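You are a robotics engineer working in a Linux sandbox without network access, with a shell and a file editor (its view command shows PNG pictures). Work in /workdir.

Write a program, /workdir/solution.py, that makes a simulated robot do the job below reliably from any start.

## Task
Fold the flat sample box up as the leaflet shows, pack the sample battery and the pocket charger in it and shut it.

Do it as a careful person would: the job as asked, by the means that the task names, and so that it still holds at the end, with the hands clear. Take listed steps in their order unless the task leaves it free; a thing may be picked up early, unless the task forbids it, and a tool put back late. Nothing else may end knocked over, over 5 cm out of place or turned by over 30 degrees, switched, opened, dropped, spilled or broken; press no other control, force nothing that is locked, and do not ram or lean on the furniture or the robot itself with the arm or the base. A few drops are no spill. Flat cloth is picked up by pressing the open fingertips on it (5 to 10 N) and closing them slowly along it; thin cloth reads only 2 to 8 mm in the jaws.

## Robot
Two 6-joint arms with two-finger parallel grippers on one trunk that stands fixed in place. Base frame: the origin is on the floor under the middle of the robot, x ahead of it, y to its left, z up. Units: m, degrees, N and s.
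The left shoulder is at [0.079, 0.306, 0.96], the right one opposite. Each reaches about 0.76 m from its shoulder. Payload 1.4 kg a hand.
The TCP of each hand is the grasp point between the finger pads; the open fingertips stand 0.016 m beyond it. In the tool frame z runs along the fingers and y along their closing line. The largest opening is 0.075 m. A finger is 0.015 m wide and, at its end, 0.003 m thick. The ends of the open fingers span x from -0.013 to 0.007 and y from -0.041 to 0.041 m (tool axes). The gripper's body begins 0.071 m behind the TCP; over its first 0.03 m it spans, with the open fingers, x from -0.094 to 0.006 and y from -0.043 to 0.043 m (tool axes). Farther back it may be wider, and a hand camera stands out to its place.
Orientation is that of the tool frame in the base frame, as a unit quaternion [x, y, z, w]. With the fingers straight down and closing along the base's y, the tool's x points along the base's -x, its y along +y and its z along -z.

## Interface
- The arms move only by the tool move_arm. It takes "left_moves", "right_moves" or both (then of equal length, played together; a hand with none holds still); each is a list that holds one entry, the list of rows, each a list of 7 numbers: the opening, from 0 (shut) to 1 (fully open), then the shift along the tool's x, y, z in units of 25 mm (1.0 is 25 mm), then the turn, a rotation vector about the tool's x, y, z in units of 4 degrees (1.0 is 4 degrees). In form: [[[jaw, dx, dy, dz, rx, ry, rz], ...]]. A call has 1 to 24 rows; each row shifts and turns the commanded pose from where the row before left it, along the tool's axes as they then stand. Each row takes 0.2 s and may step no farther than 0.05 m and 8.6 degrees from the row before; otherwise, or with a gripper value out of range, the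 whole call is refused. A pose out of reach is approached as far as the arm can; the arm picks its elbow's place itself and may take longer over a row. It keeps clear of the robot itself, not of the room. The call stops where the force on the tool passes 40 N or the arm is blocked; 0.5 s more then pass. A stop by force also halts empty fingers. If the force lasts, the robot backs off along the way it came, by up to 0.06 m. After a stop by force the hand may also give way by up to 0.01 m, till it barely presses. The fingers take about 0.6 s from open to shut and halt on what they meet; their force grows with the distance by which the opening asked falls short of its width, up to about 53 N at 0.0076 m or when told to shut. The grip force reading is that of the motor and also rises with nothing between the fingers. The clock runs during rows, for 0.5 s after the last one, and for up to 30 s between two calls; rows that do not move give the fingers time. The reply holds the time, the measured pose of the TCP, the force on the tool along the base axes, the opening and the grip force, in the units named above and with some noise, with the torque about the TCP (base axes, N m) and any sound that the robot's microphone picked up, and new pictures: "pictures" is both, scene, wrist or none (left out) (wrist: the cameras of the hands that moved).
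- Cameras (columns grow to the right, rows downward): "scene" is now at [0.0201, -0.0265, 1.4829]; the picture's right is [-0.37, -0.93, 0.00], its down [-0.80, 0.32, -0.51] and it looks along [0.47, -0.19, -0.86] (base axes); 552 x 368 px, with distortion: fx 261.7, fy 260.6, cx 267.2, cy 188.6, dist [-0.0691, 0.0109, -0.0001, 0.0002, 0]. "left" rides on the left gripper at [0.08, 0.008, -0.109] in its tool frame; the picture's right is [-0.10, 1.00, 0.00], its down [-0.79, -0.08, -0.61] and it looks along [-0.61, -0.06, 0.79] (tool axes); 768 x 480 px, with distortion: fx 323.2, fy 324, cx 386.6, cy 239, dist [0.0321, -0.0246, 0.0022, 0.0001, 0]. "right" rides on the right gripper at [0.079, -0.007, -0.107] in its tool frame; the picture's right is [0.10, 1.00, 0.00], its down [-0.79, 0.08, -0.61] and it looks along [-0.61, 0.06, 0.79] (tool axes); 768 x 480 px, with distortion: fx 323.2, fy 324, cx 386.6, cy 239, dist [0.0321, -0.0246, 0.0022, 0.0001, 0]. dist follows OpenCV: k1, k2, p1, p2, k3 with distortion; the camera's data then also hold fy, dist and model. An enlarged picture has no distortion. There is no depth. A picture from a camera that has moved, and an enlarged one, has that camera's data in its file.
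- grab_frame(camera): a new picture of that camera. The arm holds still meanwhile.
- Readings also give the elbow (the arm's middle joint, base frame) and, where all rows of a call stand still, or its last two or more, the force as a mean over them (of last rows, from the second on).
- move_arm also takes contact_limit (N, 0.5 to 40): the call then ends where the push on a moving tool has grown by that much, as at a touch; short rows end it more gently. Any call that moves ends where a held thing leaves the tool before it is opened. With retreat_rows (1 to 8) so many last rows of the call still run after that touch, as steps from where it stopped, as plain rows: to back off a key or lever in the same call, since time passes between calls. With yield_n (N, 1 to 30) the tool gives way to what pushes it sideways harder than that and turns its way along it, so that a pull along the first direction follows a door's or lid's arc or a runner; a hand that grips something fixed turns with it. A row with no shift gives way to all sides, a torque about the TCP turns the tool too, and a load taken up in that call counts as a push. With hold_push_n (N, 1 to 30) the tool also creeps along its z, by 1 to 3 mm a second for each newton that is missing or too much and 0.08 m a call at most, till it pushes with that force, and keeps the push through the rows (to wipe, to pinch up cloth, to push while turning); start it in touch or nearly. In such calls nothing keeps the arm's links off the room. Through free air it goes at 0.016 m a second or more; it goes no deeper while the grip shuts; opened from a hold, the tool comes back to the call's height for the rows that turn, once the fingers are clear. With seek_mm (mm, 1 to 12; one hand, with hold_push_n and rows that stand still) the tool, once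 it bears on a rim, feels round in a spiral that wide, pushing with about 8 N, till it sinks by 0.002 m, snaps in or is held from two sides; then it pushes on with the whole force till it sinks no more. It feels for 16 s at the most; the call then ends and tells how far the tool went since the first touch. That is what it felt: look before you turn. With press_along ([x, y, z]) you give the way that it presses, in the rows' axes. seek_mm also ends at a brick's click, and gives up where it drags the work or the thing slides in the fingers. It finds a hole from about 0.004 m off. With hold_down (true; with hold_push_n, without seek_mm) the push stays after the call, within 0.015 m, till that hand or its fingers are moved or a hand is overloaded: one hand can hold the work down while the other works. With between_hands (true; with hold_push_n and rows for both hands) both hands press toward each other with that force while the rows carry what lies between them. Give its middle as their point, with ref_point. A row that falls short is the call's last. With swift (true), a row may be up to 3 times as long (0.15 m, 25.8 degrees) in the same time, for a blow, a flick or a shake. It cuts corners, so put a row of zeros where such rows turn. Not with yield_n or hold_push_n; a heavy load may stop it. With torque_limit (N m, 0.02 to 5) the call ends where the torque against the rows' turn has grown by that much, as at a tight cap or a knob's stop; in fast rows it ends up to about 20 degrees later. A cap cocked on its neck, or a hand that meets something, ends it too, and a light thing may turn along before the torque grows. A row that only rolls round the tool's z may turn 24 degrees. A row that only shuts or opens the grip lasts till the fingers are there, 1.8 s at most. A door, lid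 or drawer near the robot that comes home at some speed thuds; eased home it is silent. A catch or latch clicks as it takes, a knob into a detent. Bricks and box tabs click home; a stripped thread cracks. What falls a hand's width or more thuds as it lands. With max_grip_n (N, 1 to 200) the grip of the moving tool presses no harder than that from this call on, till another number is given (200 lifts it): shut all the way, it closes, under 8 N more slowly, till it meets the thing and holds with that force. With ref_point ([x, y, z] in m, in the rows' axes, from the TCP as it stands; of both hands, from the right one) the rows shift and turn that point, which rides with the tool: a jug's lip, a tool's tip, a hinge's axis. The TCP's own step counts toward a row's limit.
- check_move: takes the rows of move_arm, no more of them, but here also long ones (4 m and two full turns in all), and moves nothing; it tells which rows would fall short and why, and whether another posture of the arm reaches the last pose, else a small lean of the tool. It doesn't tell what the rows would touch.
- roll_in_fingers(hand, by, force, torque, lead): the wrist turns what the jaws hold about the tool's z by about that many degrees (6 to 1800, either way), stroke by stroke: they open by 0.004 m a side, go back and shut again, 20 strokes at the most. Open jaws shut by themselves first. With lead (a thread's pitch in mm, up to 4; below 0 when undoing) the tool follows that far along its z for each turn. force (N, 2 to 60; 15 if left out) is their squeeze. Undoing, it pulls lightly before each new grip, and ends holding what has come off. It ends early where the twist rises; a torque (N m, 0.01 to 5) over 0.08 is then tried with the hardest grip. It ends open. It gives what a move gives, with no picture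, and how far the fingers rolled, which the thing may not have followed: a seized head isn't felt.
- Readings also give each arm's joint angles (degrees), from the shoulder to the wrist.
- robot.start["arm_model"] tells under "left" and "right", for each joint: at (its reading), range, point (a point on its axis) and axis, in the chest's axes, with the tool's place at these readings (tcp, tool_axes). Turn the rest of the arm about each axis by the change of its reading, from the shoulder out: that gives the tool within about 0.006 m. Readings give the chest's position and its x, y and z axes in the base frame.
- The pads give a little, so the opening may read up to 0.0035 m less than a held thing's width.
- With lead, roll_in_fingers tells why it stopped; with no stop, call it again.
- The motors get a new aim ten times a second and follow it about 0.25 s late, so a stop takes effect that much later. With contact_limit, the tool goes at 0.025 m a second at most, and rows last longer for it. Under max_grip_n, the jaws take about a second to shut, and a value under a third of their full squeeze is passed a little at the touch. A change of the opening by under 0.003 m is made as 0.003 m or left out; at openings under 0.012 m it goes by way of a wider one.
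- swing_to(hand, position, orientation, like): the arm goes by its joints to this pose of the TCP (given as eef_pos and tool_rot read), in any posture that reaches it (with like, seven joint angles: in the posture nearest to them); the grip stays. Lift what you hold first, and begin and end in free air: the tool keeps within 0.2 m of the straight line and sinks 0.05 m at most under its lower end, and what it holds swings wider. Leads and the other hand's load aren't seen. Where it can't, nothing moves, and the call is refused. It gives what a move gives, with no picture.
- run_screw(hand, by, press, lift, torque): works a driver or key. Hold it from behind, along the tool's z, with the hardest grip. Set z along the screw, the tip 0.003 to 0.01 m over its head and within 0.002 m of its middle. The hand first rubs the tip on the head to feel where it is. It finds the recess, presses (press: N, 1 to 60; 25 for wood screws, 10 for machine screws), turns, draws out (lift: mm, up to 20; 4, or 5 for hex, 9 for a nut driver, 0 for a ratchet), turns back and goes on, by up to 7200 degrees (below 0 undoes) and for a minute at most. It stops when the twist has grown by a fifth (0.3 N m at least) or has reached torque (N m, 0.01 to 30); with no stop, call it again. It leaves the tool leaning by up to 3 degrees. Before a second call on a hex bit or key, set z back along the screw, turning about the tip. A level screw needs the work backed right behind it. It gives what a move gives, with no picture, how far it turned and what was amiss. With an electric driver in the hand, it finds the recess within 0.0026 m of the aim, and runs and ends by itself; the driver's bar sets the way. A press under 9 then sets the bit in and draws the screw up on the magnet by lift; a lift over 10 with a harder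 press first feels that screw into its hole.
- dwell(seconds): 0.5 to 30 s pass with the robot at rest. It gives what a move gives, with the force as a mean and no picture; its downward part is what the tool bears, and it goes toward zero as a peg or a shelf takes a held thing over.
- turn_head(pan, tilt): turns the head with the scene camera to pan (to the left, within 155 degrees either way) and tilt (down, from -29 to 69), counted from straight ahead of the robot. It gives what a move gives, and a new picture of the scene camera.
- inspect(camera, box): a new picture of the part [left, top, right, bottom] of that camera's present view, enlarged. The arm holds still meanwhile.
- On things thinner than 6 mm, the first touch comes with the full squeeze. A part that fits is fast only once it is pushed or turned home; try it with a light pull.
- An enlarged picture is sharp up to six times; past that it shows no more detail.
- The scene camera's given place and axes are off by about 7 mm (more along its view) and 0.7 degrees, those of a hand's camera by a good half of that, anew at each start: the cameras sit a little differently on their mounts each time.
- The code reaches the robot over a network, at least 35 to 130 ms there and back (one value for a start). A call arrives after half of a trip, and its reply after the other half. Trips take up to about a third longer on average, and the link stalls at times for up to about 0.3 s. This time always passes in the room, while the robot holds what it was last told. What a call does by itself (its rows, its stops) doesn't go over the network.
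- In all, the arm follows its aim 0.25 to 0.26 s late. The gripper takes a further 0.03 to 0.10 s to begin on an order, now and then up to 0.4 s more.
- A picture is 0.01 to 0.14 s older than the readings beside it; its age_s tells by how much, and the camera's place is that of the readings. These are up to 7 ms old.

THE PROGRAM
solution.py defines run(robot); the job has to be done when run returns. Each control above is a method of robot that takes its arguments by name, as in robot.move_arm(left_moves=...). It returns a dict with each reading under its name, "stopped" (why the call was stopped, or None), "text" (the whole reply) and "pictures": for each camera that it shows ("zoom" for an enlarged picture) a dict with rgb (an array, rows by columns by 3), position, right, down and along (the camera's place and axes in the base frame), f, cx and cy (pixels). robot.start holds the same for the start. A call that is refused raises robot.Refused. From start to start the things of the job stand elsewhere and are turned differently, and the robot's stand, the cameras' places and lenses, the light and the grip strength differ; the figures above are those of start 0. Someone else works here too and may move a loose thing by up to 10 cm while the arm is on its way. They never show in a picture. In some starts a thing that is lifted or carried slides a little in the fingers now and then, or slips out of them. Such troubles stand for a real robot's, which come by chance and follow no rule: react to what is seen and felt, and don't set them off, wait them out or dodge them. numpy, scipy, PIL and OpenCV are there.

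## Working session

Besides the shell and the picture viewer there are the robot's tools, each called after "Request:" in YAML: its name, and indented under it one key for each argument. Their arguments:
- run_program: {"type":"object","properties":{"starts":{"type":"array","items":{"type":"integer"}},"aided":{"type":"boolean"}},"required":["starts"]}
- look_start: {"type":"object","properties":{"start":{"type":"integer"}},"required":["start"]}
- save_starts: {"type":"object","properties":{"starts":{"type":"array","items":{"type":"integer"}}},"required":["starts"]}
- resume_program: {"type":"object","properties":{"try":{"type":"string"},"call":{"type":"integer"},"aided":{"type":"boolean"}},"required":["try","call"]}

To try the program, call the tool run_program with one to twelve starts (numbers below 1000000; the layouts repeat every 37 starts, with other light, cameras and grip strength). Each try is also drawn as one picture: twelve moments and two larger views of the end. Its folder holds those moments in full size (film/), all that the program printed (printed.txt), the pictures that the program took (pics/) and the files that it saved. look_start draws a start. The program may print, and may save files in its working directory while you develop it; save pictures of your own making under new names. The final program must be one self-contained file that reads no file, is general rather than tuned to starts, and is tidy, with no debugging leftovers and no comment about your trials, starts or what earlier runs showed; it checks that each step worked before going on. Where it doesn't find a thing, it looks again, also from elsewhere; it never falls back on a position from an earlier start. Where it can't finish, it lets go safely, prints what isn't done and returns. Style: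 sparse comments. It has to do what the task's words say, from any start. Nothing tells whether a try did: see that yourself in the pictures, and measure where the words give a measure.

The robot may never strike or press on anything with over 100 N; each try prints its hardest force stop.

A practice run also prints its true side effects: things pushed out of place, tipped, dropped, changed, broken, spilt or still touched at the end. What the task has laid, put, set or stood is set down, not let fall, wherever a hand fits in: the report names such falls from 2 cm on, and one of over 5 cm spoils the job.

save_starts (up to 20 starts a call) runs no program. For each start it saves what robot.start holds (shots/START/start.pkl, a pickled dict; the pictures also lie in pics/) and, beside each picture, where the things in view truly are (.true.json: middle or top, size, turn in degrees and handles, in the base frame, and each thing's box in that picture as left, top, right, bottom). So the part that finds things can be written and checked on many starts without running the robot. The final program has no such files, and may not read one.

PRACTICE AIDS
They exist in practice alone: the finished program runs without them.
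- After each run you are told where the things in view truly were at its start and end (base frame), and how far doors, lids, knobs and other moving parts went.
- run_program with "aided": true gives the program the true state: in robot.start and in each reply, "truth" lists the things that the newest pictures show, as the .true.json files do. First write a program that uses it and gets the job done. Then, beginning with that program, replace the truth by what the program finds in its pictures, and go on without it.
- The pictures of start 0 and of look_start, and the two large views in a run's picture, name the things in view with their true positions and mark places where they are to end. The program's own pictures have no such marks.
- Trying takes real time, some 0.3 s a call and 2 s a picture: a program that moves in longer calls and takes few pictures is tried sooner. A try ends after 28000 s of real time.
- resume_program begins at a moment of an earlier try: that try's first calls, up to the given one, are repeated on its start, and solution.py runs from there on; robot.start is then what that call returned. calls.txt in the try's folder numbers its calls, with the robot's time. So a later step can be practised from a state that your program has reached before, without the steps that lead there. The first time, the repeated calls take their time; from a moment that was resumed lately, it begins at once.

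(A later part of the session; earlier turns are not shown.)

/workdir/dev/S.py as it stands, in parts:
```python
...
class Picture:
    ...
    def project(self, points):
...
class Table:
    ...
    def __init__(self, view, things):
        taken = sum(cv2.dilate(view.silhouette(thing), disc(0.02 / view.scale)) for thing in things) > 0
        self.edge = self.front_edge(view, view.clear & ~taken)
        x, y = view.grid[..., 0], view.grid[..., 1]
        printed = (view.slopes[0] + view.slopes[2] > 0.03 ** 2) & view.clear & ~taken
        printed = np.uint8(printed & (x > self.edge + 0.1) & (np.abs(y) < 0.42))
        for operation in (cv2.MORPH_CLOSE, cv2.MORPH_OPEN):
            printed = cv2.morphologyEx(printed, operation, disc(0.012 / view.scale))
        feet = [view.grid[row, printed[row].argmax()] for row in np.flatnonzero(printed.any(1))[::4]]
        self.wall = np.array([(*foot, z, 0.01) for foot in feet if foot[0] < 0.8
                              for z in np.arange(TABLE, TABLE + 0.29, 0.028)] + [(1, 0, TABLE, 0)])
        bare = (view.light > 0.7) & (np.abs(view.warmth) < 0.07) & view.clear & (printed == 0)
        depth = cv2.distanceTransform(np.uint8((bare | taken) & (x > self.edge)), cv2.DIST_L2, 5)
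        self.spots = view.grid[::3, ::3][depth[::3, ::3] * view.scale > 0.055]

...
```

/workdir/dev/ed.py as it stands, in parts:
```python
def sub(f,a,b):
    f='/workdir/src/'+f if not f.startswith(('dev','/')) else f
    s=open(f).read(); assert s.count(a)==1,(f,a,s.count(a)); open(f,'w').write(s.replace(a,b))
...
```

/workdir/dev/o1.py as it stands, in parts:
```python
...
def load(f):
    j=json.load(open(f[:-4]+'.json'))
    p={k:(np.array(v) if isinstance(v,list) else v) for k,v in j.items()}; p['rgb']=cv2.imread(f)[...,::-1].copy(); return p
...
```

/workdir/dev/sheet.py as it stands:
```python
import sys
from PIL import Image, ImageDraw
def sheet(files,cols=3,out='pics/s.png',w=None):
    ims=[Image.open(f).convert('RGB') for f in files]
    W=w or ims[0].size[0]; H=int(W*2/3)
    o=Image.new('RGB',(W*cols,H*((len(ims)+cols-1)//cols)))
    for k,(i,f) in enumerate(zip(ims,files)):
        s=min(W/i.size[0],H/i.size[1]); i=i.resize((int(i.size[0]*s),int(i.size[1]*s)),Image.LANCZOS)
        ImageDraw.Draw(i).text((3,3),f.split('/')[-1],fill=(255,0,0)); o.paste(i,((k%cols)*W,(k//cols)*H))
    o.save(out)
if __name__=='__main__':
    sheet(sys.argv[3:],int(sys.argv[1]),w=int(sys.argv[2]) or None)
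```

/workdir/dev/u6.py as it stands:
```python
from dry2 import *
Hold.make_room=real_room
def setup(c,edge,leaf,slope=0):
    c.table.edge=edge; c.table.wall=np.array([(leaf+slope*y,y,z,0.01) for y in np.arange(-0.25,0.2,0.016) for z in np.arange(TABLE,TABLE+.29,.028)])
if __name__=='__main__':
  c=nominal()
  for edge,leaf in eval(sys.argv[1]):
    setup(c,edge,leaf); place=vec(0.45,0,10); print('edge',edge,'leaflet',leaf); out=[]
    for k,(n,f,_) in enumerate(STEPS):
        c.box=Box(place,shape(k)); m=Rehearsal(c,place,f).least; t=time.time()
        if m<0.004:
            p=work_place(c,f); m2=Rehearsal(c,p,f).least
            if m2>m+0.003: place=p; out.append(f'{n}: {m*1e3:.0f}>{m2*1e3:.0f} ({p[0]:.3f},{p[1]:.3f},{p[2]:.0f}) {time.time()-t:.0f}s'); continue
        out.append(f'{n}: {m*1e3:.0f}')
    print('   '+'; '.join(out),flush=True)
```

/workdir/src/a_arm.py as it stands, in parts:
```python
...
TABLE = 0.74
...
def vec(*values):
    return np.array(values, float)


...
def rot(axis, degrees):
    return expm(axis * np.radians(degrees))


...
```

```bash
cd /workdir && cat dev/dry2.py dev/off.py dev/lg; ls shots | head -50; nproc
```

```text
from off import *
import time
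class Dry:
    def __init__(s,cell,box,room=False):
        s.box,s.table,s.left,s.right,s.clicks,s.room=box,cell.table,cell.left,cell.right,0,room
        s.q,s.jaw,s.bodies,s.m,s.n,s.rows={},{},{},{},0,[]
    other=Rig.other
    def legs(s,arm,way,q=None):
        jaw=0
        for pose in way:
            q,miss=arm.solve(pose.tip,pose.R,q); jaw=jaw if pose.jaw is None else pose.jaw
            yield q,arm.loaded(q,pose),jaw
    def wait(s,t): pass
    def feel_card(s,arm): pass
    def note(s,k,v):
        if v<s.m.get(k,(1,))[0]: s.m[k]=(v,s.n)
    def go(s,ways,**k):
        n=max(map(len,ways.values())); last={}
        for i in range(n):
            s.n+=1; new=False
            for arm,w in ways.items():
                p=w[min(i,len(w)-1)]; h='L' if arm is s.left else 'R'
                if last.get(arm) is p: continue
                last[arm]=p; new=True
                q,miss=arm.solve(p.tip,p.R,s.q.get(arm)); s.q[arm]=q; s.jaw[arm]=s.jaw.get(arm,0) if p.jaw is None else p.jaw
                c=q+arm.jacobian(q,p.at)[:3].T@p.force/STIFFNESS
                b=s.bodies[arm]=arm.body(q,s.jaw[arm],np.clip(c,*arm.limits))
                lim=np.minimum(c-arm.limits[0],arm.limits[1]-c); lim[2]=min(lim[2],q[2]-0.3); j=lim.argmin()
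                s.note(h+'reach',-miss if miss>0.001 else 0.15*lim[j]); s.note('trunk',trunk_gap(b[1])); s.note('xmax',-(b[0][SOLID][:,0]+b[0][SOLID][:,3])[b[0][SOLID][:,2]<1.03].max())
                s.rows.append((s.n,h,np.degrees(q).round().astype(int),round(miss*1e3),round(trunk_gap(b[1])*1e3),np.degrees(c).round().astype(int)))
            if new and len(s.bodies)==2:
                a,b=s.bodies.values(); s.note('gap',min(gap(a[0],b[0])-0.004,gap(a[1],b[1])-0.01))
    def approach(s,goals): s.go({a:[p] for a,p in goals.items()})
    travel=approach
def nominal(run='044',call=58):
    c=state(run,call)
    for a in c.arms: a.error=a.error*0; a.width=0.002
    c.table.wall=np.array([[1,0,TABLE,0]]); return c
S1=['far side','near side']; FE=['far front ear','near front ear']; BE=['far back ear','near back ear']
def shape(k):
    seq=[{}, {'far side':70},{'far side':81},{'near side':66},{'near side':81},{'far front ear':90},{'near front ear':90,'near side':78},{'front wall':50,'wall top':2,'inner wall':1},
     dict(zip(TRAY,(90,81,98,90,90,90,90))),{'far back ear':90},{'near back ear':90},{'back wall':5,'lid':12},{'back wall':40,'lid':16},{'far wing':90,'back wall':35},{'near wing':90,'back wall':32},{'flap':60,'back wall':24}]
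    a={}
    for d in seq[:k+1]: a.update(d)
    return a
STEPS=[('lift far',lambda c:lift_side(c,1),0),('set far',lambda c:set_side(c,1),0),('lift near',lambda c:lift_side(c,-1),0),('set near',lambda c:set_side(c,-1),0),
 ('FE far',lambda c:fold_ear(c,-1,1),0),('FE near',lambda c:fold_ear(c,-1,-1),0),('front',lift_front,0),('roll',roll_front,0),('BE far',lambda c:fold_ear(c,1,1),0),('BE near',lambda c:fold_ear(c,1,-1),0),
 ('lid',lift_lid,0),('back',fold_back,0),('W far',lambda c:fold_wing(c,1),22),('W near',lambda c:fold_wing(c,-1),7),('flap',fold_flap,7),('shut',shut,7)]
real_room=Hold.make_room
def rehearse(c,k,place,room=False):
    Hold.make_room=real_room if room else (lambda *a: None)
    d=Dry(c,Box(place,shape(k))); STEPS[k][1](d); return d
def fmt(d): return ' '.join(f"{k}{abs(d.m[k][0])*1e3 if k=='xmax' else d.m[k][0]*1e3:4.0f}@{d.m[k][1]:<2d}" for k in ('Lreach','Rreach','trunk','gap','xmax') if k in d.m)
if __name__=='__main__':
    c=nominal()
    for k,(n,f,yaw) in enumerate(STEPS):
        t=time.time(); d=rehearse(c,k,(0.39,-0.048,yaw)); t=time.time()-t; e=rehearse(c,k,(0.39,-0.048,yaw),True)
        print(f'{n:9s}',fmt(d),f"| tuned gap {e.m['gap'][0]*1e3:.0f}  {t:.2f}s")
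import sys,pickle,glob,io,os
sys.path.insert(0,'/workdir/dev')
import S
from S import *
np.set_printoptions(precision=3, suppress=True, linewidth=200)
def unplain(b):
    class U(pickle.Unpickler):
        def persistent_load(s, n): return getattr(S,n)
    return U(io.BytesIO(b)).load()
def state(run,call):
    cell = Cell.__new__(Cell); cell.robot=None; cell.pan=cell.overview=None
    vars(cell).update(unplain(pickle.load(open(glob.glob(f'/workdir/runs/{run}*/states.pkl')[0],'rb'))[call])); return cell
def look(path):
    d=pickle.load(open(path,'rb')); p=Picture.__new__(Picture); vars(p).update(d['picture'])
    v=TopView(p,d['low'],d['high']+0.0005,0.001); v.picture=p
    return v,d
def draw(v,box,k=2):
    o=cv2.resize(v.picture.rgb[...,::-1],None,fx=k,fy=k,interpolation=cv2.INTER_CUBIC)
    for u in v.picture.project(box.visible_edges(v.eye)[0]): cv2.circle(o,(int(u[0]*k+k/2),int(u[1]*k+k/2)),1,(0,0,255),-1)
    return o
#!/bin/bash
# compact log: dev/lg 049_start2 [from call] [to call]
awk -v a=${2:-0} -v b=${3:-99999} '{n=substr($1,2)+0; if ($1 !~ /^\[/ || (n>=a && n<=b)) print}' /workdir/runs/$1/log.txt | sed -E 's/S\+[=~](89|90|91) S-[=~](88|89|90|91) FE\+[=~](89|90) FE-[=~](89|90) fr[=~]9[01] top[=~][0-9]+(\(est 81\))? in[=~][0-9]+(\(est 98\))?/TRAY/; s/ [0-9]+s$//; s/ \(the readings are from.*//; s/BE\+[=~](8[6-9]|9[0-5]) BE-[=~](8[6-9]|9[0-5])/BE/' | awk '/=====/{printf "\n%s", $0; next} /\] see/{sub(/^\[[^]]*\] see box/," >"); printf "%s", $0; next} {printf "\n   %s", $0}' | cut -c1-${W:-220}; echo
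0
1
10
11
12
13
14
15
16
17
18
19
2
3
37
38
39
4
40
41
42
43
44
45
46
47
48
49
5
50
51
52
53
54
55
56
6
7
8
9
2
```

View /workdir/start0/pics/000_scene.png

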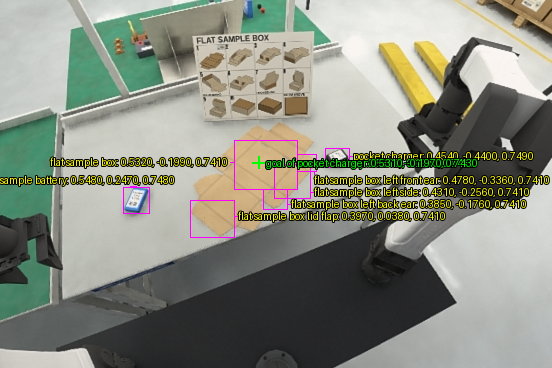

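```bash
cd /workdir && cat > dev/u7.py <<'E'
from off import *
import json
from scipy.optimize import least_squares
d=pickle.load(open('shots/0/start.pkl','rb'))
class A: flip=np.ones(3); outline=lambda s: np.zeros((0,4))
p=Picture(d['pictures']['scene'],[A()])
cv2.imwrite('pics/s.png',cv2.resize(p.rgb[20:140,180:330,::-1],None,fx=6,fy=6,interpolation=cv2.INTER_CUBIC))
px=np.array([(203.5,122),(310,122),(313,32),(191.5,36)],float)
def corners(x):
    R=rot(Z,x[2])@rot(Y,x[3]); o=vec(x[0],x[1],TABLE)
    return np.array([o+R@vec(0,sy*x[4]/2,h*x[5]) for sy,h in ((1,0),(-1,0),(-1,1),(1,1))])
r=least_squares(lambda x:(p.project(corners(x))-px).ravel(),[0.7,-0.1,0,10,0.3,0.25]); print(r.x,r.fun); print(corners(r.x))
E
cd dev; cd ..; PYTHONPATH=dev python3 dev/u7.py; ls runs/049_start2/pics | head -30; cat shots/0/pics/*scene*.true.json | head -c 1500
```

```text
000_left.json
000_left.png
000_right.json
000_right.png
000_scene.json
000_scene.png
006_scene.json
006_scene.png
007_zoom.json
007_zoom.png
008_scene.json
008_scene.png
009_zoom.json
009_zoom.png
010_zoom.json
010_zoom.png
011_zoom.json
011_zoom.png
012_zoom.json
012_zoom.png
013_zoom.json
013_zoom.png
014_zoom.json
014_zoom.png
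015_zoom.json
015_zoom.png
017_zoom.json
017_zoom.png
018_left.json
018_left.png
{"time_s": 0.0, "things": [{"name": "flat sample box", "centre": [0.532, -0.199, 0.741], "size": [0.173, 0.133, 0.003], "yaw": 30.0, "tilt": 0, "foot_top_z": [0.74, 0.743], "box": [234, 140, 297, 189]}, {"name": "sample battery", "centre": [0.548, 0.247, 0.748], "size": [0.05, 0.085, 0.017], "yaw": -120.0, "tilt": 0, "foot_top_z": [0.74, 0.757], "box": [123, 187, 149, 213]}, {"name": "flat sample box inside", "top": [0.531, -0.197, 0.743], "size": [0.146, 0.096], "yaw": 30.0}, {"name": "pocket charger", "centre": [0.454, -0.44, 0.749], "size": [0.044, 0.068, 0.018], "yaw": -175.0, "tilt": 0, "foot_top_z": [0.74, 0.758], "box": [325, 148, 349, 167]}, {"name": "flat sample box left front ear", "centre": [0.478, -0.336, 0.741], "handles": [[0.499, -0.35, 0.741]], "moves": "turns", "axis": [-0.87, -0.5, 0.0], "pivot": [0.462, -0.311, 0.741], "now": -0.0, "shut_open": [90.0, 0.0], "box": [297, 154, 316, 171]}, {"name": "flat sample box left side", "centre": [0.431, -0.256, 0.741], "moves": "turns", "axis": [-0.5, 0.87, 0.0], "pivot": [0.457, -0.242, 0.741], "now": -0.0, "shut_open": [90.0, 0.0], "box": [274, 164, 310, 198]}, {"name": "flat sample box lid flap", "centre": [0.397, 0.038, 0.741], "handles": [[0.388, 0.053, 0.741]], "moves": "turns", "axis": [0.87, 0.5, 0.0], "pivot": [0.409, 0.016, 0.741], "now": -0.0, "shut_open": [90.0, 0.0], "box": [190, 200, 234, 237]}, {"name": "flat sample box left back ear", "centre": [0.385, -0.176, 0.741], "handles": [[0.384, -0.15, 0.741]],Traceback (most recent call last):
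  File "/workdir/dev/u7.py", line 1, in <module>
    from off import *
  File "/workdir/dev/off.py", line 3, in <module>
    import S
  File "/workdir/dev/S.py", line 8, in <module>
    import cv2
ModuleNotFoundError: No module named 'cv2'
```

View /workdir/pics/s.png

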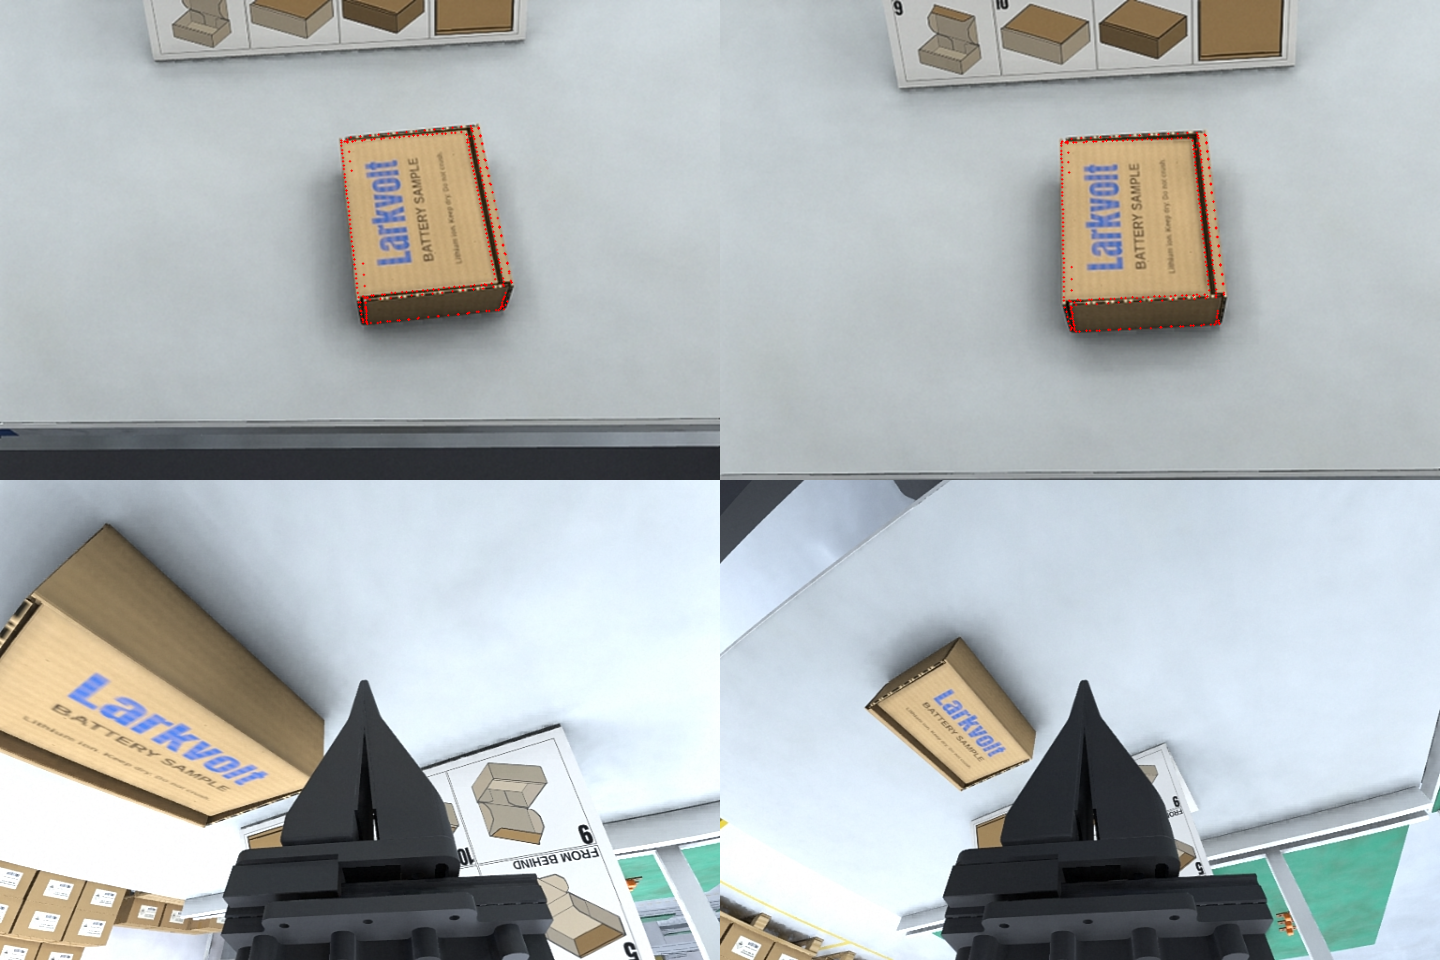

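```bash
cd /workdir && python3 dev/u7.py
```

```text
[  0.721  -0.261 -19.98   31.12    0.415   0.306] [-0.623  1.37  -0.831 -1.335  0.708  0.656  0.557 -0.686]
[[ 0.792 -0.066  0.74 ]
 [ 0.65  -0.456  0.74 ]
 [ 0.798 -0.51   1.002]
 [ 0.94  -0.12   1.002]]
```

View /workdir/pics/s.png

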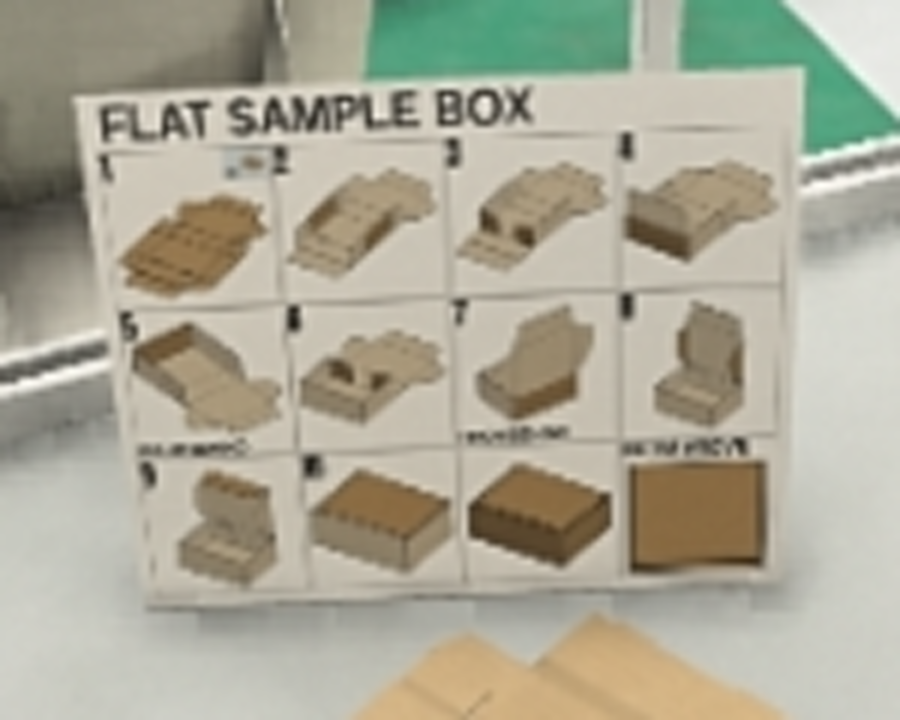

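```bash
cd /workdir && python3 dev/sheet.py 2 760 shots/18/pics/*scene.png shots/2/pics/*scene.png shots/11/pics/*scene.png shots/9/pics/*scene.png; python3 -c "
from PIL import Image; print(Image.open('pics/s.png').size)"
```

```text
(1520, 1012)
```

View /workdir/pics/s.png

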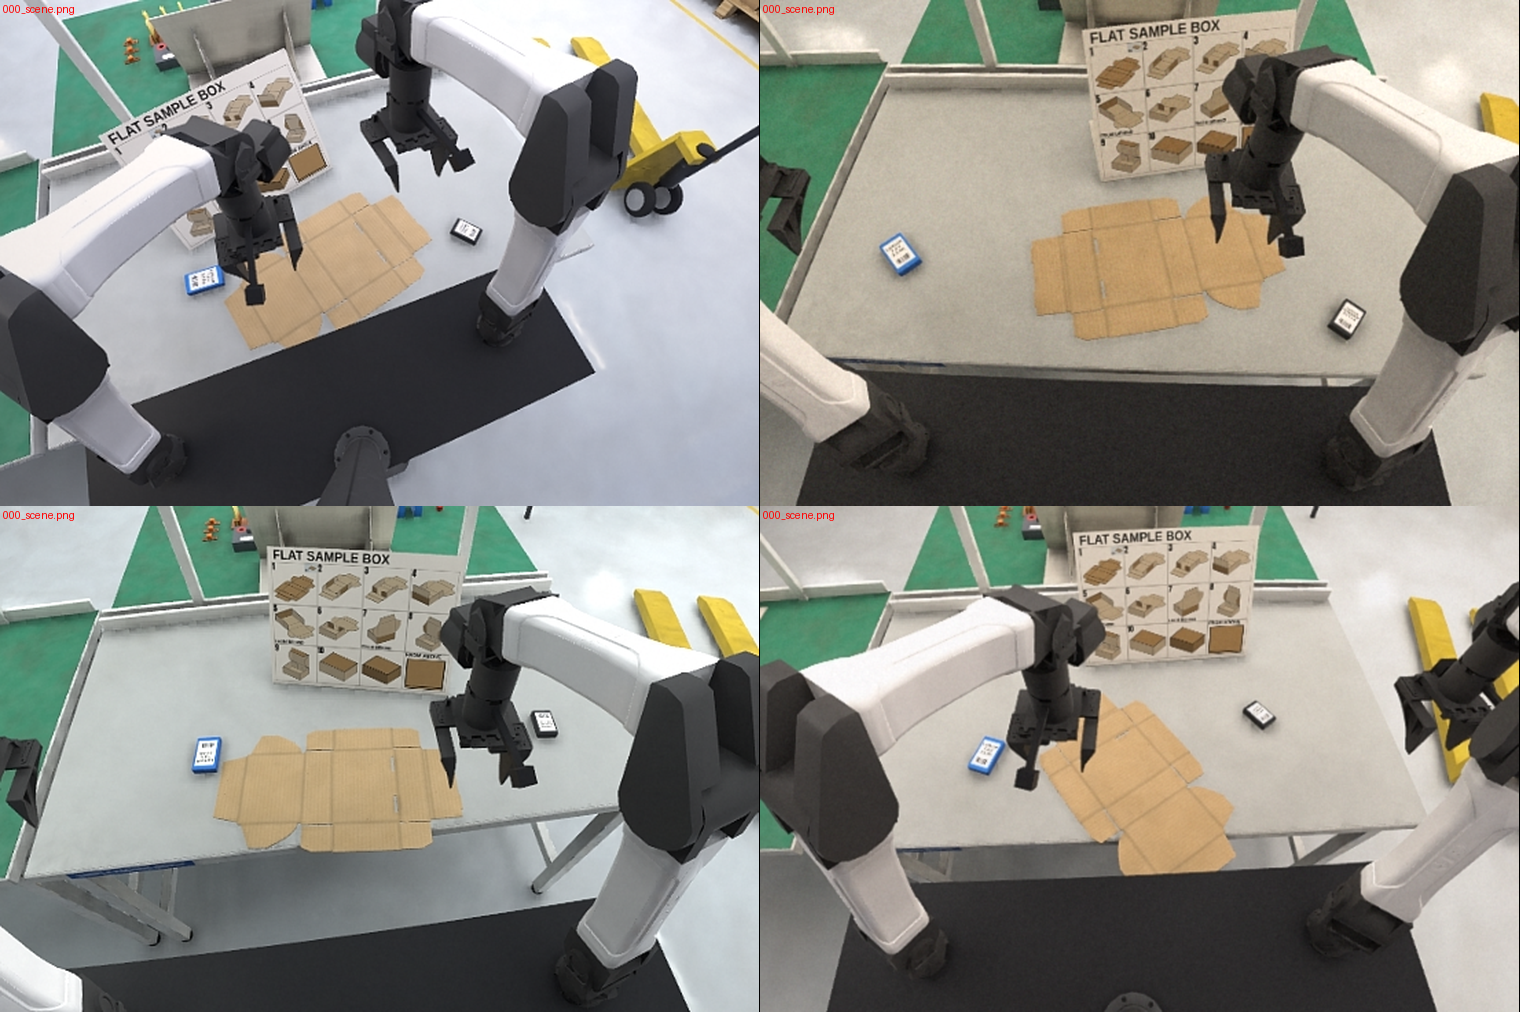

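```bash
cd /workdir && cat > dev/u7.py <<'E'
from off import *
from scipy.optimize import least_squares
class A: flip=np.ones(3); outline=lambda s: np.zeros((0,4))
N=np.nan
for k,px in {11:[(198.3,128.5),(N,N),(336.2,37),(193.9,29.8)],9:[(232.4,114.7),(353.7,108.9),(363.8,13.8),(227.3,18.9)],2:[(246.2,131.4),(N,N),(393.6,7.3),(233.8,19.6)],18:[(135,183),(241.8,123.5),(209,37),(71.9,100.2)]}.items():
    p=Picture(pickle.load(open(f'shots/{k}/start.pkl','rb'))['pictures']['scene'],[A()]); px=np.array(px)
    def corners(x):
        R=rot(Z,x[2])@rot(Y,x[3]); o=vec(x[0],x[1],TABLE)
        return np.array([o+R@vec(0,sy*x[4]/2,h*x[5]) for sy,h in ((1,0),(-1,0),(-1,1),(1,1))])
    r=least_squares(lambda x:np.r_[np.nan_to_num(p.project(corners(x))-px).ravel(),(x[4]/x[5]-1.38)*20],[0.7,-0.1,0,10,0.3,0.25]); print(k,r.x,abs(r.fun).max().round(1), corners(r.x)[:2,:2].ravel())
E
python3 dev/u7.py; dev/lg 049_start18 | head -40
```

```text
11 [  0.725  -0.068 -12.166  30.193   0.41    0.297] 0.0 [ 0.769  0.132  0.682 -0.268]
9 [ 0.757 -0.124  1.879 31.754  0.441  0.309] 1.7 [ 0.75   0.096  0.764 -0.345]
2 [ 0.673 -0.135  9.639 26.586  0.426  0.308] 0.0 [ 0.637  0.075  0.708 -0.344]
18 [ 0.564  0.047 13.951 28.94   0.424  0.298] 0.9 [ 0.513  0.253  0.615 -0.159]
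 > 0.350 -0.115 14 err(6,8,-0.3) 
   [10 8s] find battery [ 0.413  0.226 90.   ] err(7,7,2) z0.748 tilt0
   [12 8s] find charger [ 0.308 -0.394 38.125] err(3,8,0) z0.749 tilt0
[13 8s] ===== the calibration
   [16 15s] learn left [10.4 16.4 -0.4] [ 1.7  0.6 -3.6] mount [0.7 0.2 1.6] 1 
   [19 17s] learn left [-0.   2.4 -2.1] [ 0.7  0.1 -0.2] mount [0.6 0.  1.5] 2 
   [23 27s] learn right [ 8.8 -3.5  4.8] [-4.6  3.6  2.5] mount [-2.3 -6.7  5. ] 1 
   [26 29s] learn right [-0.3 -4.3 -2.8] [-0.5 -0.4 -0.3] mount [-0.1 -7.7  1. ] 2  > 0.350 -0.115 14 err(6,8,-0.3) 
[28 34s] ===== the calibration
   [29 34s] slide_item battery [0.412 0.356]
   [37 58s] find battery [ 0.411  0.354 88.5  ] err(6,6,0) z0.748 tilt0
   [38 58s] move_box [ 0.35  -0.048  0.   ] > 0.347 -0.069 4 err(5,7,0.1) 
   [47 83s] move_box [ 0.35  -0.048  0.   ] > 0.347 -0.064 3 err(5,8,-0.2) 
   [60 114s] learn left [-2.  -1.6  0.8] [ 0.1 -0.1 -0.3] mount [0.6 0.2 1.6] 3 
   [63 117s] learn left [-0.2 -1.2  0.5] [-0.2  0.1 -0.2] mount [0.6 0.2 1.5] 4 
   [66 121s] learn left [ 1.4 -1.2  0.6] [ 0.   0.1 -0.2] mount [0.6 0.2 1.5] 4 
   [70 131s] learn right [ 0.1  0.2 -2.3] [-0.5 -0.2  0.1] mount [-2.3 -6.7  4.8] 3 
   [73 134s] learn right [-2.3  0.1 -0.6] [-0.4  0.5 -0.1] mount [-2.5 -6.4  4.6] 4 
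   [76 137s] learn right [ 0.9  0.9 -0.5] [ 0.2 -0.3  0.1] mount [-2.6 -6.2  4.8] 5  > 0.347 -0.064 3 err(5,7,-0.2) 
[78 141s] ===== the far side > 0.347 -0.064 3 err(6,7,-0.2) S+~72
[95 188s] ===== the far side > 0.347 -0.064 3 err(6,7,-0.2) S+~82
[110 239s] ===== the near side
   [115 261s] STOPPED stopped in row 19 (right hand): the arm was blocked (arm near the robot's body); the commanded pose is now the measured one | t: 261.2 left_eef_pos: [0.3646, -0.0256, 0.7946] left_tool_rot: [0.174, 
   [115 261s] HITCH ("stopped in row 19 (right hand): the arm was blocked (arm near the robot's body); the commanded pose is now the measured one",) go:322 < travel:380 < approach:995 < lift:1125 < lift_side:1149 > 0.347
[127 281s] ===== the near side
   [132 304s] STOPPED stopped in row 19 (right hand): the arm was blocked (arm near the robot's body); the commanded pose is now the measured one | t: 303.6 left_eef_pos: [0.3603, -0.0254, 0.7938] left_tool_rot: [0.173, 
   [132 304s] HITCH ("stopped in row 19 (right hand): the arm was blocked (arm near the robot's body); the commanded pose is now the measured one",) go:322 < travel:380 < approach:995 < lift:1125 < lift_side:1149 > 0.347
[144 324s] ===== the near side
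   [149 347s] STOPPED stopped in row 19 (right hand): the arm was blocked (arm near the robot's body); the commanded pose is now the measured one | t: 346.7 left_eef_pos: [0.3602, -0.0272, 0.7925] left_tool_rot: [0.174, 
   [149 347s] HITCH ("stopped in row 19 (right hand): the arm was blocked (arm near the robot's body); the commanded pose is now the measured one",) go:322 < travel:380 < approach:995 < lift:1125 < lift_side:1149 > 0.347
[161 367s] ===== the near side
   [166 389s] STOPPED stopped in row 19 (right hand): the arm was blocked (arm near the robot's body); the commanded pose is now the measured one | t: 389.2 left_eef_pos: [0.3605, -0.0256, 0.7938] left_tool_rot: [0.173, 
   [166 389s] HITCH ("stopped in row 19 (right hand): the arm was blocked (arm near the robot's body); the commanded pose is now the measured one",) go:322 < travel:380 < approach:995 < lift:1125 < lift_side:1149 > 0.347
[178 409s] ===== the near side
   [183 431s] STOPPED stopped in row 19 (right hand): the arm was blocked (arm near the robot's body); the commanded pose is now the measured one | t: 431.1 left_eef_pos: [0.3597, -0.0257, 0.7943] left_tool_rot: [0.171, 
   [183 431s] HITCH ("stopped in row 19 (right hand): the arm was blocked (arm near the robot's body); the commanded pose is now the measured one",) go:322 < travel:380 < approach:995 < lift:1125 < lift_side:1149 > 0.347
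[195 451s] ===== the near side
   [200 470s] STOPPED stopped in row 19 (right hand): the arm was blocked (arm near the robot's body); the commanded pose is now the measured one | t: 469.9 left_eef_pos: [0.3595, -0.0265, 0.7935] left_tool_rot: [0.173, 
   [200 470s] HITCH ("stopped in row 19 (right hand): the arm was blocked (arm near the robot's body); the commanded pose is now the measured one",) go:322 < travel:380 < approach:995 < lift:1125 < lift_side:1149 > 0.347
   [212 490s] END 348s real {'swing_to': 5, 'move_arm': 231, 'turn_head': 1, 'inspect': 22, 'grab_frame': 8, 'dwell': 15}
```

```bash
cd /workdir && cat dev/ed.py && python3 - <<'E'
import sys; sys.path.insert(0,'dev')
from ed import *
sub('d_sight','''        self.wall = np.array([(*foot, z, 0.01) for foot in feet if foot[0] < 0.8
                              for z in np.arange(TABLE, TABLE + 0.29, 0.028)] + [(1, 0, TABLE, 0)])''',
'''        self.wall = np.array([(x + 0.45 * up, y, TABLE + up, 0.01) for x, y in feet if x < 0.8
                              for up in np.arange(0, 0.28, 0.025)] + [(1, 0, TABLE, 0)])''')
E
./build; sed -i 's/np.array(\[(leaf+slope\*y,y,z,0.01) for y in np.arange(-0.25,0.2,0.016) for z in np.arange(TABLE,TABLE+.29,.028)\])/np.array([(leaf+slope*y+0.45*h,y,TABLE+h,0.01) for y in np.arange(-0.25,0.2,0.016) for h in np.arange(0,.28,.025)])/' dev/u6.py; python3 dev/dry2.py; python3 dev/u6.py "[(0.2,0.55),(0.25,0.62),(0.31,0.68),(0.365,0.73)]"
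```

```text
def sub(f,a,b):
    f='/workdir/src/'+f if not f.startswith(('dev','/')) else f
    s=open(f).read(); assert s.count(a)==1,(f,a,s.count(a)); open(f,'w').write(s.replace(a,b))
def swap(f,name,new):
    import re
    f='/workdir/src/'+f; s=open(f).read()
    m=re.search(r'^( *)(def|class) '+name+r'\b.*?(?=\n\n\1?\S|\n\n\n|\Z)',s,re.S|re.M); ind=m.group(1)
    e=re.compile(r'\n\n+(?= {0,%d}\S)|\n*\Z'%len(ind)).search(s,m.start()); open(f,'w').write(s[:m.start()]+new.strip('\n')+s[e.start():])
lift far  Lreach 149@34 Rreach  -9@11 trunk  43@8  gap  19@11 xmax 622@1  | tuned gap 19  0.06s
set far   Lreach 149@28 Rreach   7@1  trunk  46@17 gap  57@1  xmax 657@8  | tuned gap 57  0.04s
lift near Lreach  95@1  Rreach  79@28 trunk  37@1  gap   5@13 xmax 553@2  | tuned gap 10  0.06s
set near  Lreach  95@1  Rreach  49@8  trunk  21@8  gap  39@16 xmax 553@2  | tuned gap 35  0.04s
FE far    Lreach 120@7  Rreach  45@34 trunk  89@7  gap  10@26 xmax 601@1  | tuned gap 15  0.04s
FE near   Lreach 133@2  Rreach  42@1  trunk  76@32 gap  11@25 xmax 534@2  | tuned gap 15  0.04s
front     Lreach 126@2  Rreach 106@16 trunk  76@28 gap  39@24 xmax 542@11 | tuned gap 35  0.05s
roll      Lreach 125@1  Rreach  33@26 trunk  21@72 gap  12@92 xmax 567@1  | tuned gap 12  0.10s
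BE far    Lreach  -1@1  Rreach  87@9  trunk  74@9  gap  12@25 xmax 582@36 | tuned gap 14  0.04s
BE near   Lreach  15@1  Rreach 122@1  trunk  48@32 gap  11@30 xmax 572@1  | tuned gap 11  0.04s
lid       Lreach 101@26 Rreach  86@24 trunk  72@9  gap 139@23 xmax 540@13 | tuned gap 139  0.05s
back      Lreach  39@23 Rreach  87@9  trunk  74@9  gap  64@23 xmax 467@10 | tuned gap 64  0.03s
W far     Lreach  67@34 Rreach  62@39 trunk 101@9  gap  87@24 xmax 581@18 | tuned gap 87  0.04s
W near    Lreach  33@10 Rreach  99@9  trunk   8@10 gap  48@32 xmax 436@26 | tuned gap 48  0.04s
flap      Lreach  41@26 Rreach  99@9  trunk  43@25 gap  28@26 xmax 428@26 | tuned gap 28  0.04s
shut      Lreach  50@1  Rreach  65@11 trunk  -3@6  gap  21@23 xmax 519@11 | tuned gap 21  0.09s
edge 0.2 leaflet 0.55
   lift far: -54>10 (0.370,-0.046,2) 6s; set far: -8>5 (0.370,-0.048,-5) 5s; lift near: -3>14 (0.400,-0.093,5) 6s; set near: 14; FE far: 15; FE near: 15; front: 15; roll: 15; BE far: -17>16 (0.400,-0.048,10) 5s; BE near: -19>14 (0.380,-0.038,0) 5s; lid: 17; back: 26; W far: -14>15 (0.395,-0.046,10) 4s; W near: -11>14 (0.420,-0.101,0) 6s; flap: 20; shut: 20
edge 0.25 leaflet 0.62
   lift far: -54>14 (0.385,-0.056,0) 9s; set far: 20; lift near: -8>14 (0.430,-0.048,10) 4s; set near: 43; FE far: -9>14 (0.400,-0.048,5) 4s; FE near: 23; front: 43; roll: 16; BE far: -1>16 (0.400,-0.048,10) 4s; BE near: -19>15 (0.400,-0.048,0) 5s; lid: 63; back: 37; W far: -19>23 (0.400,-0.048,10) 5s; W near: -10>14 (0.420,-0.101,0) 5s; flap: 37; shut: 24
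edge 0.31 leaflet 0.68
   lift far: -54>17 (0.400,-0.090,0) 8s; set far: -2>20 (0.400,-0.048,-5) 5s; lift near: 10; set near: 12; FE far: 15; FE near: 11; front: 40; roll: 7; BE far: -11>16 (0.400,-0.048,10) 5s; BE near: -19>15 (0.400,-0.048,0) 4s; lid: 34; back: 34; W far: -19>23 (0.400,-0.048,10) 4s; W near: -10>14 (0.420,-0.101,0) 5s; flap: 37; shut: 24
edge 0.365 leaflet 0.73
   lift far: -54>17 (0.440,-0.046,-38) 6s; set far: 17; lift near: -65>14 (0.430,-0.048,10) 4s; set near: 15; FE far: -9>15 (0.430,-0.048,-2) 5s; FE near: 13; front: 15; roll: 15; BE far: -24>15 (0.430,-0.033,20) 5s; BE near: -43>15 (0.430,-0.048,0) 3s; lid: 9; back: 9; W far: -36>15 (0.430,-0.048,15) 4s; W near: -2>16 (0.445,-0.048,8) 5s; flap: 27; shut: 18Traceback (most recent call last):
  File "<stdin>", line 3, in <module>
  File "/workdir/dev/ed.py", line 3, in sub
    s=open(f).read(); assert s.count(a)==1,(f,a,s.count(a)); open(f,'w').write(s.replace(a,b))
      ~~~~^^^
FileNotFoundError: [Errno 2] No such file or directory: '/workdir/src/d_sight'
```

```bash
cd /workdir && sed -i "s#f='/workdir/src/'+f if not f.startswith(('dev','/')) else f#f='/workdir/src/'+f.replace('.py','')+'.py' if not f.startswith(('dev','/')) else f#; s#f='/workdir/src/'+f; s=open#f='/workdir/src/'+f.replace('.py','')+'.py'; s=open#" dev/ed.py && python3 - <<'E'
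import sys; sys.path.insert(0,'dev')
from ed import *
sub('d_sight','''        self.wall = np.array([(*foot, z, 0.01) for foot in feet if foot[0] < 0.8
                              for z in np.arange(TABLE, TABLE + 0.29, 0.028)] + [(1, 0, TABLE, 0)])''',
'''        self.wall = np.array([(x + 0.45 * up, y, TABLE + up, 0.01) for x, y in feet if x < 0.8
                              for up in np.arange(0, 0.28, 0.025)] + [(1, 0, TABLE, 0)])''')
E
./build ""
```

```text
(no output)
```

Request:
run_program:
  starts: [18]
  aided: true

```text
start 18: the program ran to its end; ended at 971 s after 395 calls; force stops 0; side effects: none; picture: runs/050_start18/film.png
truly, at the start (base frame, m): flat sample box middle [0.35, -0.115, 0.741], turned 14.0 degrees; sample battery middle [0.406, 0.219, 0.748], turned 178.0 degrees; flat sample box inside top [0.35, -0.114, 0.743], turned 14.0 degrees; pocket charger middle [0.305, -0.402, 0.749], turned -52.0 degrees; flat sample box lid middle [0.305, 0.065, 0.741], turned to -0.0 degrees (shut 90.0, open 0.0); flat sample box left lid wing middle [0.204, 0.043, 0.741], turned to 0.0 degrees (shut 90.0, open 0.0); flat sample box back wall middle [0.327, -0.022, 0.741], turned to -0.0 degrees (shut 90.0, open 0.0); flat sample box lid flap middle [0.285, 0.149, 0.741], turned to -0.0 degrees (shut 90.0, open 0.0); flat sample box left back ear middle [0.216, -0.053, 0.741], turned to 0.0 degrees (shut 90.0, open 0.0); flat sample box right lid wing middle [0.405, 0.093, 0.741], turned to 0.0 degrees (shut 90.0, open 0.0); flat sample box right back ear middle [0.44, 0.002, 0.741], turned to 0.0 degrees (shut 90.0, open 0.0); flat sample box wall top middle [0.381, -0.24, 0.741], turned to -0.0 degrees (shut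 90.0, open 0.0); flat sample box front wall middle [0.373, -0.208, 0.741], turned to -0.0 degrees (shut 90.0, open 0.0); flat sample box left front ear middle [0.261, -0.233, 0.741], turned to -0.0 degrees (shut 90.0, open 0.0); flat sample box inner wall middle [0.389, -0.271, 0.741], turned to -0.0 degrees (shut 90.0, open 0.0); flat sample box left side middle [0.238, -0.143, 0.741], turned to -0.0 degrees (shut 90.0, open 0.0)
truly, at the end (base frame, m): flat sample box middle [0.391, -0.09, 0.742], turned 19.0 degrees; sample battery middle [0.419, 0.327, 0.748], turned 179.0 degrees; flat sample box inside top [0.39, -0.089, 0.743], turned 19.0 degrees; pocket charger middle [0.305, -0.402, 0.749], turned -52.0 degrees; flat sample box inner wall middle [0.425, -0.188, 0.797], turned to 69.0 degrees (shut 90.0, open 0.0); flat sample box lid flap middle [0.301, 0.167, 0.742], turned to 0.0 degrees (shut 90.0, open 0.0); flat sample box wall top middle [0.431, -0.203, 0.772], turned to 30.7 degrees (shut 90.0, open 0.0); flat sample box left front ear middle [0.354, -0.172, 0.774], turned to 87.3 degrees (shut 90.0, open 0.0); flat sample box front wall middle [0.422, -0.177, 0.755], turned to 27.8 degrees (shut 90.0, open 0.0); flat sample box left side middle [0.306, -0.12, 0.77], turned to 82.0 degrees (shut 90.0, open 0.0)
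truly, parts that move: flat sample box lid turns from 90 (shut) to 0 (open) degrees: -0 at the start, -0 to 0.1 on the way, -0 at the end; flat sample box left lid wing turns from 90 (shut) to 0 (open) degrees: 0 at the start, 0 to 0.2 on the way, 0.2 at the end; flat sample box back wall turns from 90 (shut) to 0 (open) degrees: -0 at the start, -0.2 to 0.3 on the way, 0 at the end; flat sample box lid flap turns from 90 (shut) to 0 (open) degrees: -0 at the start, -0 to -0 on the way, 0 at the end; flat sample box left back ear turns from 90 (shut) to 0 (open) degrees: 0 at the start, -7.1 to 0 on the way, -0.7 at the end; flat sample box right lid wing turns from 90 (shut) to 0 (open) degrees: 0 at the start, 0 to 0.5 on the way, 0.4 at the end; flat sample box right back ear turns from 90 (shut) to 0 (open) degrees: 0 at the start, 0 to 0.1 on the way, 0.1 at the end; flat sample box wall top turns from 90 (shut) to 0 (open) degrees: -0 at the start, -0.1 to 55.8 on the way, 30.7 at the end
Hitch: row 17 (row 17: the arm would meet the other arm; short by 0.006 m and 1.0 degrees)
Not done: the front wall, the inner wall, the far back ear, the near back ear, lifting the lid, the back wall, the far wing, the near wing, the flap, packing the battery, packing the charger, shutting the lid.
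END box 0.391 -0.090 19 err(7,8,0.4) S+~74 S-=82 FE+~93 FE-=87 fr=28(est 21) top=31(est 63) in=69(est 42) 395 calls
```

```bash
cd /workdir; dev/lg 050_start18 28
```

```text
 > 0.350 -0.115 14 err(6,8,-0.3) 
[28 30s] ===== the calibration
   [29 30s] slide_item battery [0.412 0.308]
   [36 50s] find battery [ 0.413  0.304 88.5  ] err(5,6,-0) z0.748 tilt0
   [37 50s] move_box [ 0.385 -0.108  7.5  ] > 0.374 -0.115 9 err(5,8,-0.2) 
   [55 80s] learn left [-2.1  0.   0.1] [ 0.2 -0.1 -0.1] mount [ 0.4 -0.1  1.4] 3 
   [58 83s] learn left [-0.3 -0.8 -0.1] [-0.1  0.1 -0.1] mount [ 0.4 -0.1  1.4] 4 
   [61 87s] learn left [ 0.2 -0.6  0.3] [ 0.1  0.1 -0.2] mount [ 0.4 -0.1  1.4] 5 
   [65 95s] learn right [-0.4 -0.8 -1.1] [-0.3 -0.2 -0.2] mount [-2.7 -5.9  4.6] 3 
   [68 97s] learn right [-2.5  2.1 -1.3] [-0.3  0.3  0.2] mount [-2.7 -5.9  4.6] 4 
   [71 102s] learn right [ 1.   1.1 -0.3] [ 0.3 -0.2  0. ] mount [-2.7 -6.   4.6] 5  > 0.374 -0.115 9 err(5,8,-0.2) 
[73 106s] ===== the far side > 0.375 -0.115 9 err(5,8,-0.2) 
[90 146s] ===== the far side > 0.375 -0.115 9 err(5,8,-0.2) 
[107 186s] ===== the far side > 0.376 -0.115 9 err(5,8,-0.2) 
[124 227s] ===== the far side > 0.376 -0.115 9 err(6,9,0.0) 
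[141 267s] ===== the far side
   [146 278s] HITCH ('row 17 (row 17: the arm would meet the other arm; short by 0.006 m and 1.0 degrees)',) go:331 < travel:399 < approach:1015 < lift:1191 < lift_side:1215
   [151 284s] HITCH ('row 2 (row 2: the arm would meet the other arm; short by 0.012 m and 0.0 degrees)',) go:331 < let_go:437 < attempt:1746
   [152 285s] HITCH ('row 1 (row 1: the arm would meet the other arm; short by 0.017 m and 0.0 degrees)',) go:331 < let_go:437 < attempt:1746 > 0.376 -0.115 9 err(6,9,0.0) 
[158 297s] ===== the far side > 0.376 -0.115 9 err(6,9,0.0) S+~73
[175 337s] ===== the near side
   [176 337s] slide_item battery [0.424 0.332]
   [187 361s] find battery [ 0.425  0.334 89.25 ] err(6,7,0) z0.748 tilt0
   [188 361s] move_box [ 0.402 -0.061 19.   ] > 0.393 -0.077 17 err(6,8,-0.2) S+~73 > 0.395 -0.077 18 err(7,9,0.1) S+~73 S-=67
[212 421s] ===== the near side > 0.395 -0.077 18 err(7,8,0.1) S+~73 S-~80
[225 464s] ===== the far front ear > 0.396 -0.081 16 err(6,8,0.2) S+~72 S-~80 FE+~92
[239 510s] ===== the near front ear > 0.396 -0.082 16 err(6,8,0.2) S+~72 S-=79 FE+~92 FE-=90
[253 554s] ===== the front wall > 0.396 -0.082 16 err(6,8,0.4) S+~72 S-=79 FE+~92 FE-=90 fr=50 top=1(est 6) in=1
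[268 596s] ===== the inner wall > 0.394 -0.082 19 err(6,8,-0.4) S+~74 S-=82 FE+~92 FE-=90 fr=51(est 56) top=31(est 58) in=69(est 38)
[287 658s] ===== the inner wall > 0.392 -0.085 19 err(7,8,0.0) S+~74 S-=82 FE+~92 FE-=88 fr=26(est 12) top=28(est 63) in=64(est 42)
[306 719s] ===== the front wall > 0.392 -0.086 19 err(7,8,0.0) S+~74 S-=82 FE+~92 FE-=88 fr=36(est 30) top=30(est 62) in=68(est 41)
[320 757s] ===== the front wall > 0.392 -0.086 19 err(7,8,0.0) S+~74 S-=82 FE+~92 FE-=88 fr=36 top=30(est 61) in=68(est 40)
[334 795s] ===== the front wall > 0.392 -0.086 19 err(7,8,0.0) S+~74 S-=82 FE+~92 FE-=88 fr=36 top=30(est 61) in=68(est 40)
[348 832s] ===== the front wall > 0.392 -0.086 19 err(7,8,-0.2) S+~74 S-=82 FE+~93 FE-=88 fr=36 top=29(est 59) in=68(est 40)
[362 870s] ===== the inner wall > 0.391 -0.090 19 err(7,8,0.4) S+~74 S-=82 FE+~92 FE-=87 fr=18(est 12) top=31(est 63) in=69(est 42)
[381 932s] ===== the front wall > 0.391 -0.090 19 err(7,8,0.4) S+~74 S-=82 FE+~93 FE-=87 fr=28(est 21) top=31(est 63) in=69(est 42)
   [395 970s] END 885s real {'swing_to': 2, 'move_arm': 663, 'turn_head': 2, 'inspect': 61, 'grab_frame': 12, 'dwell': 94}
```

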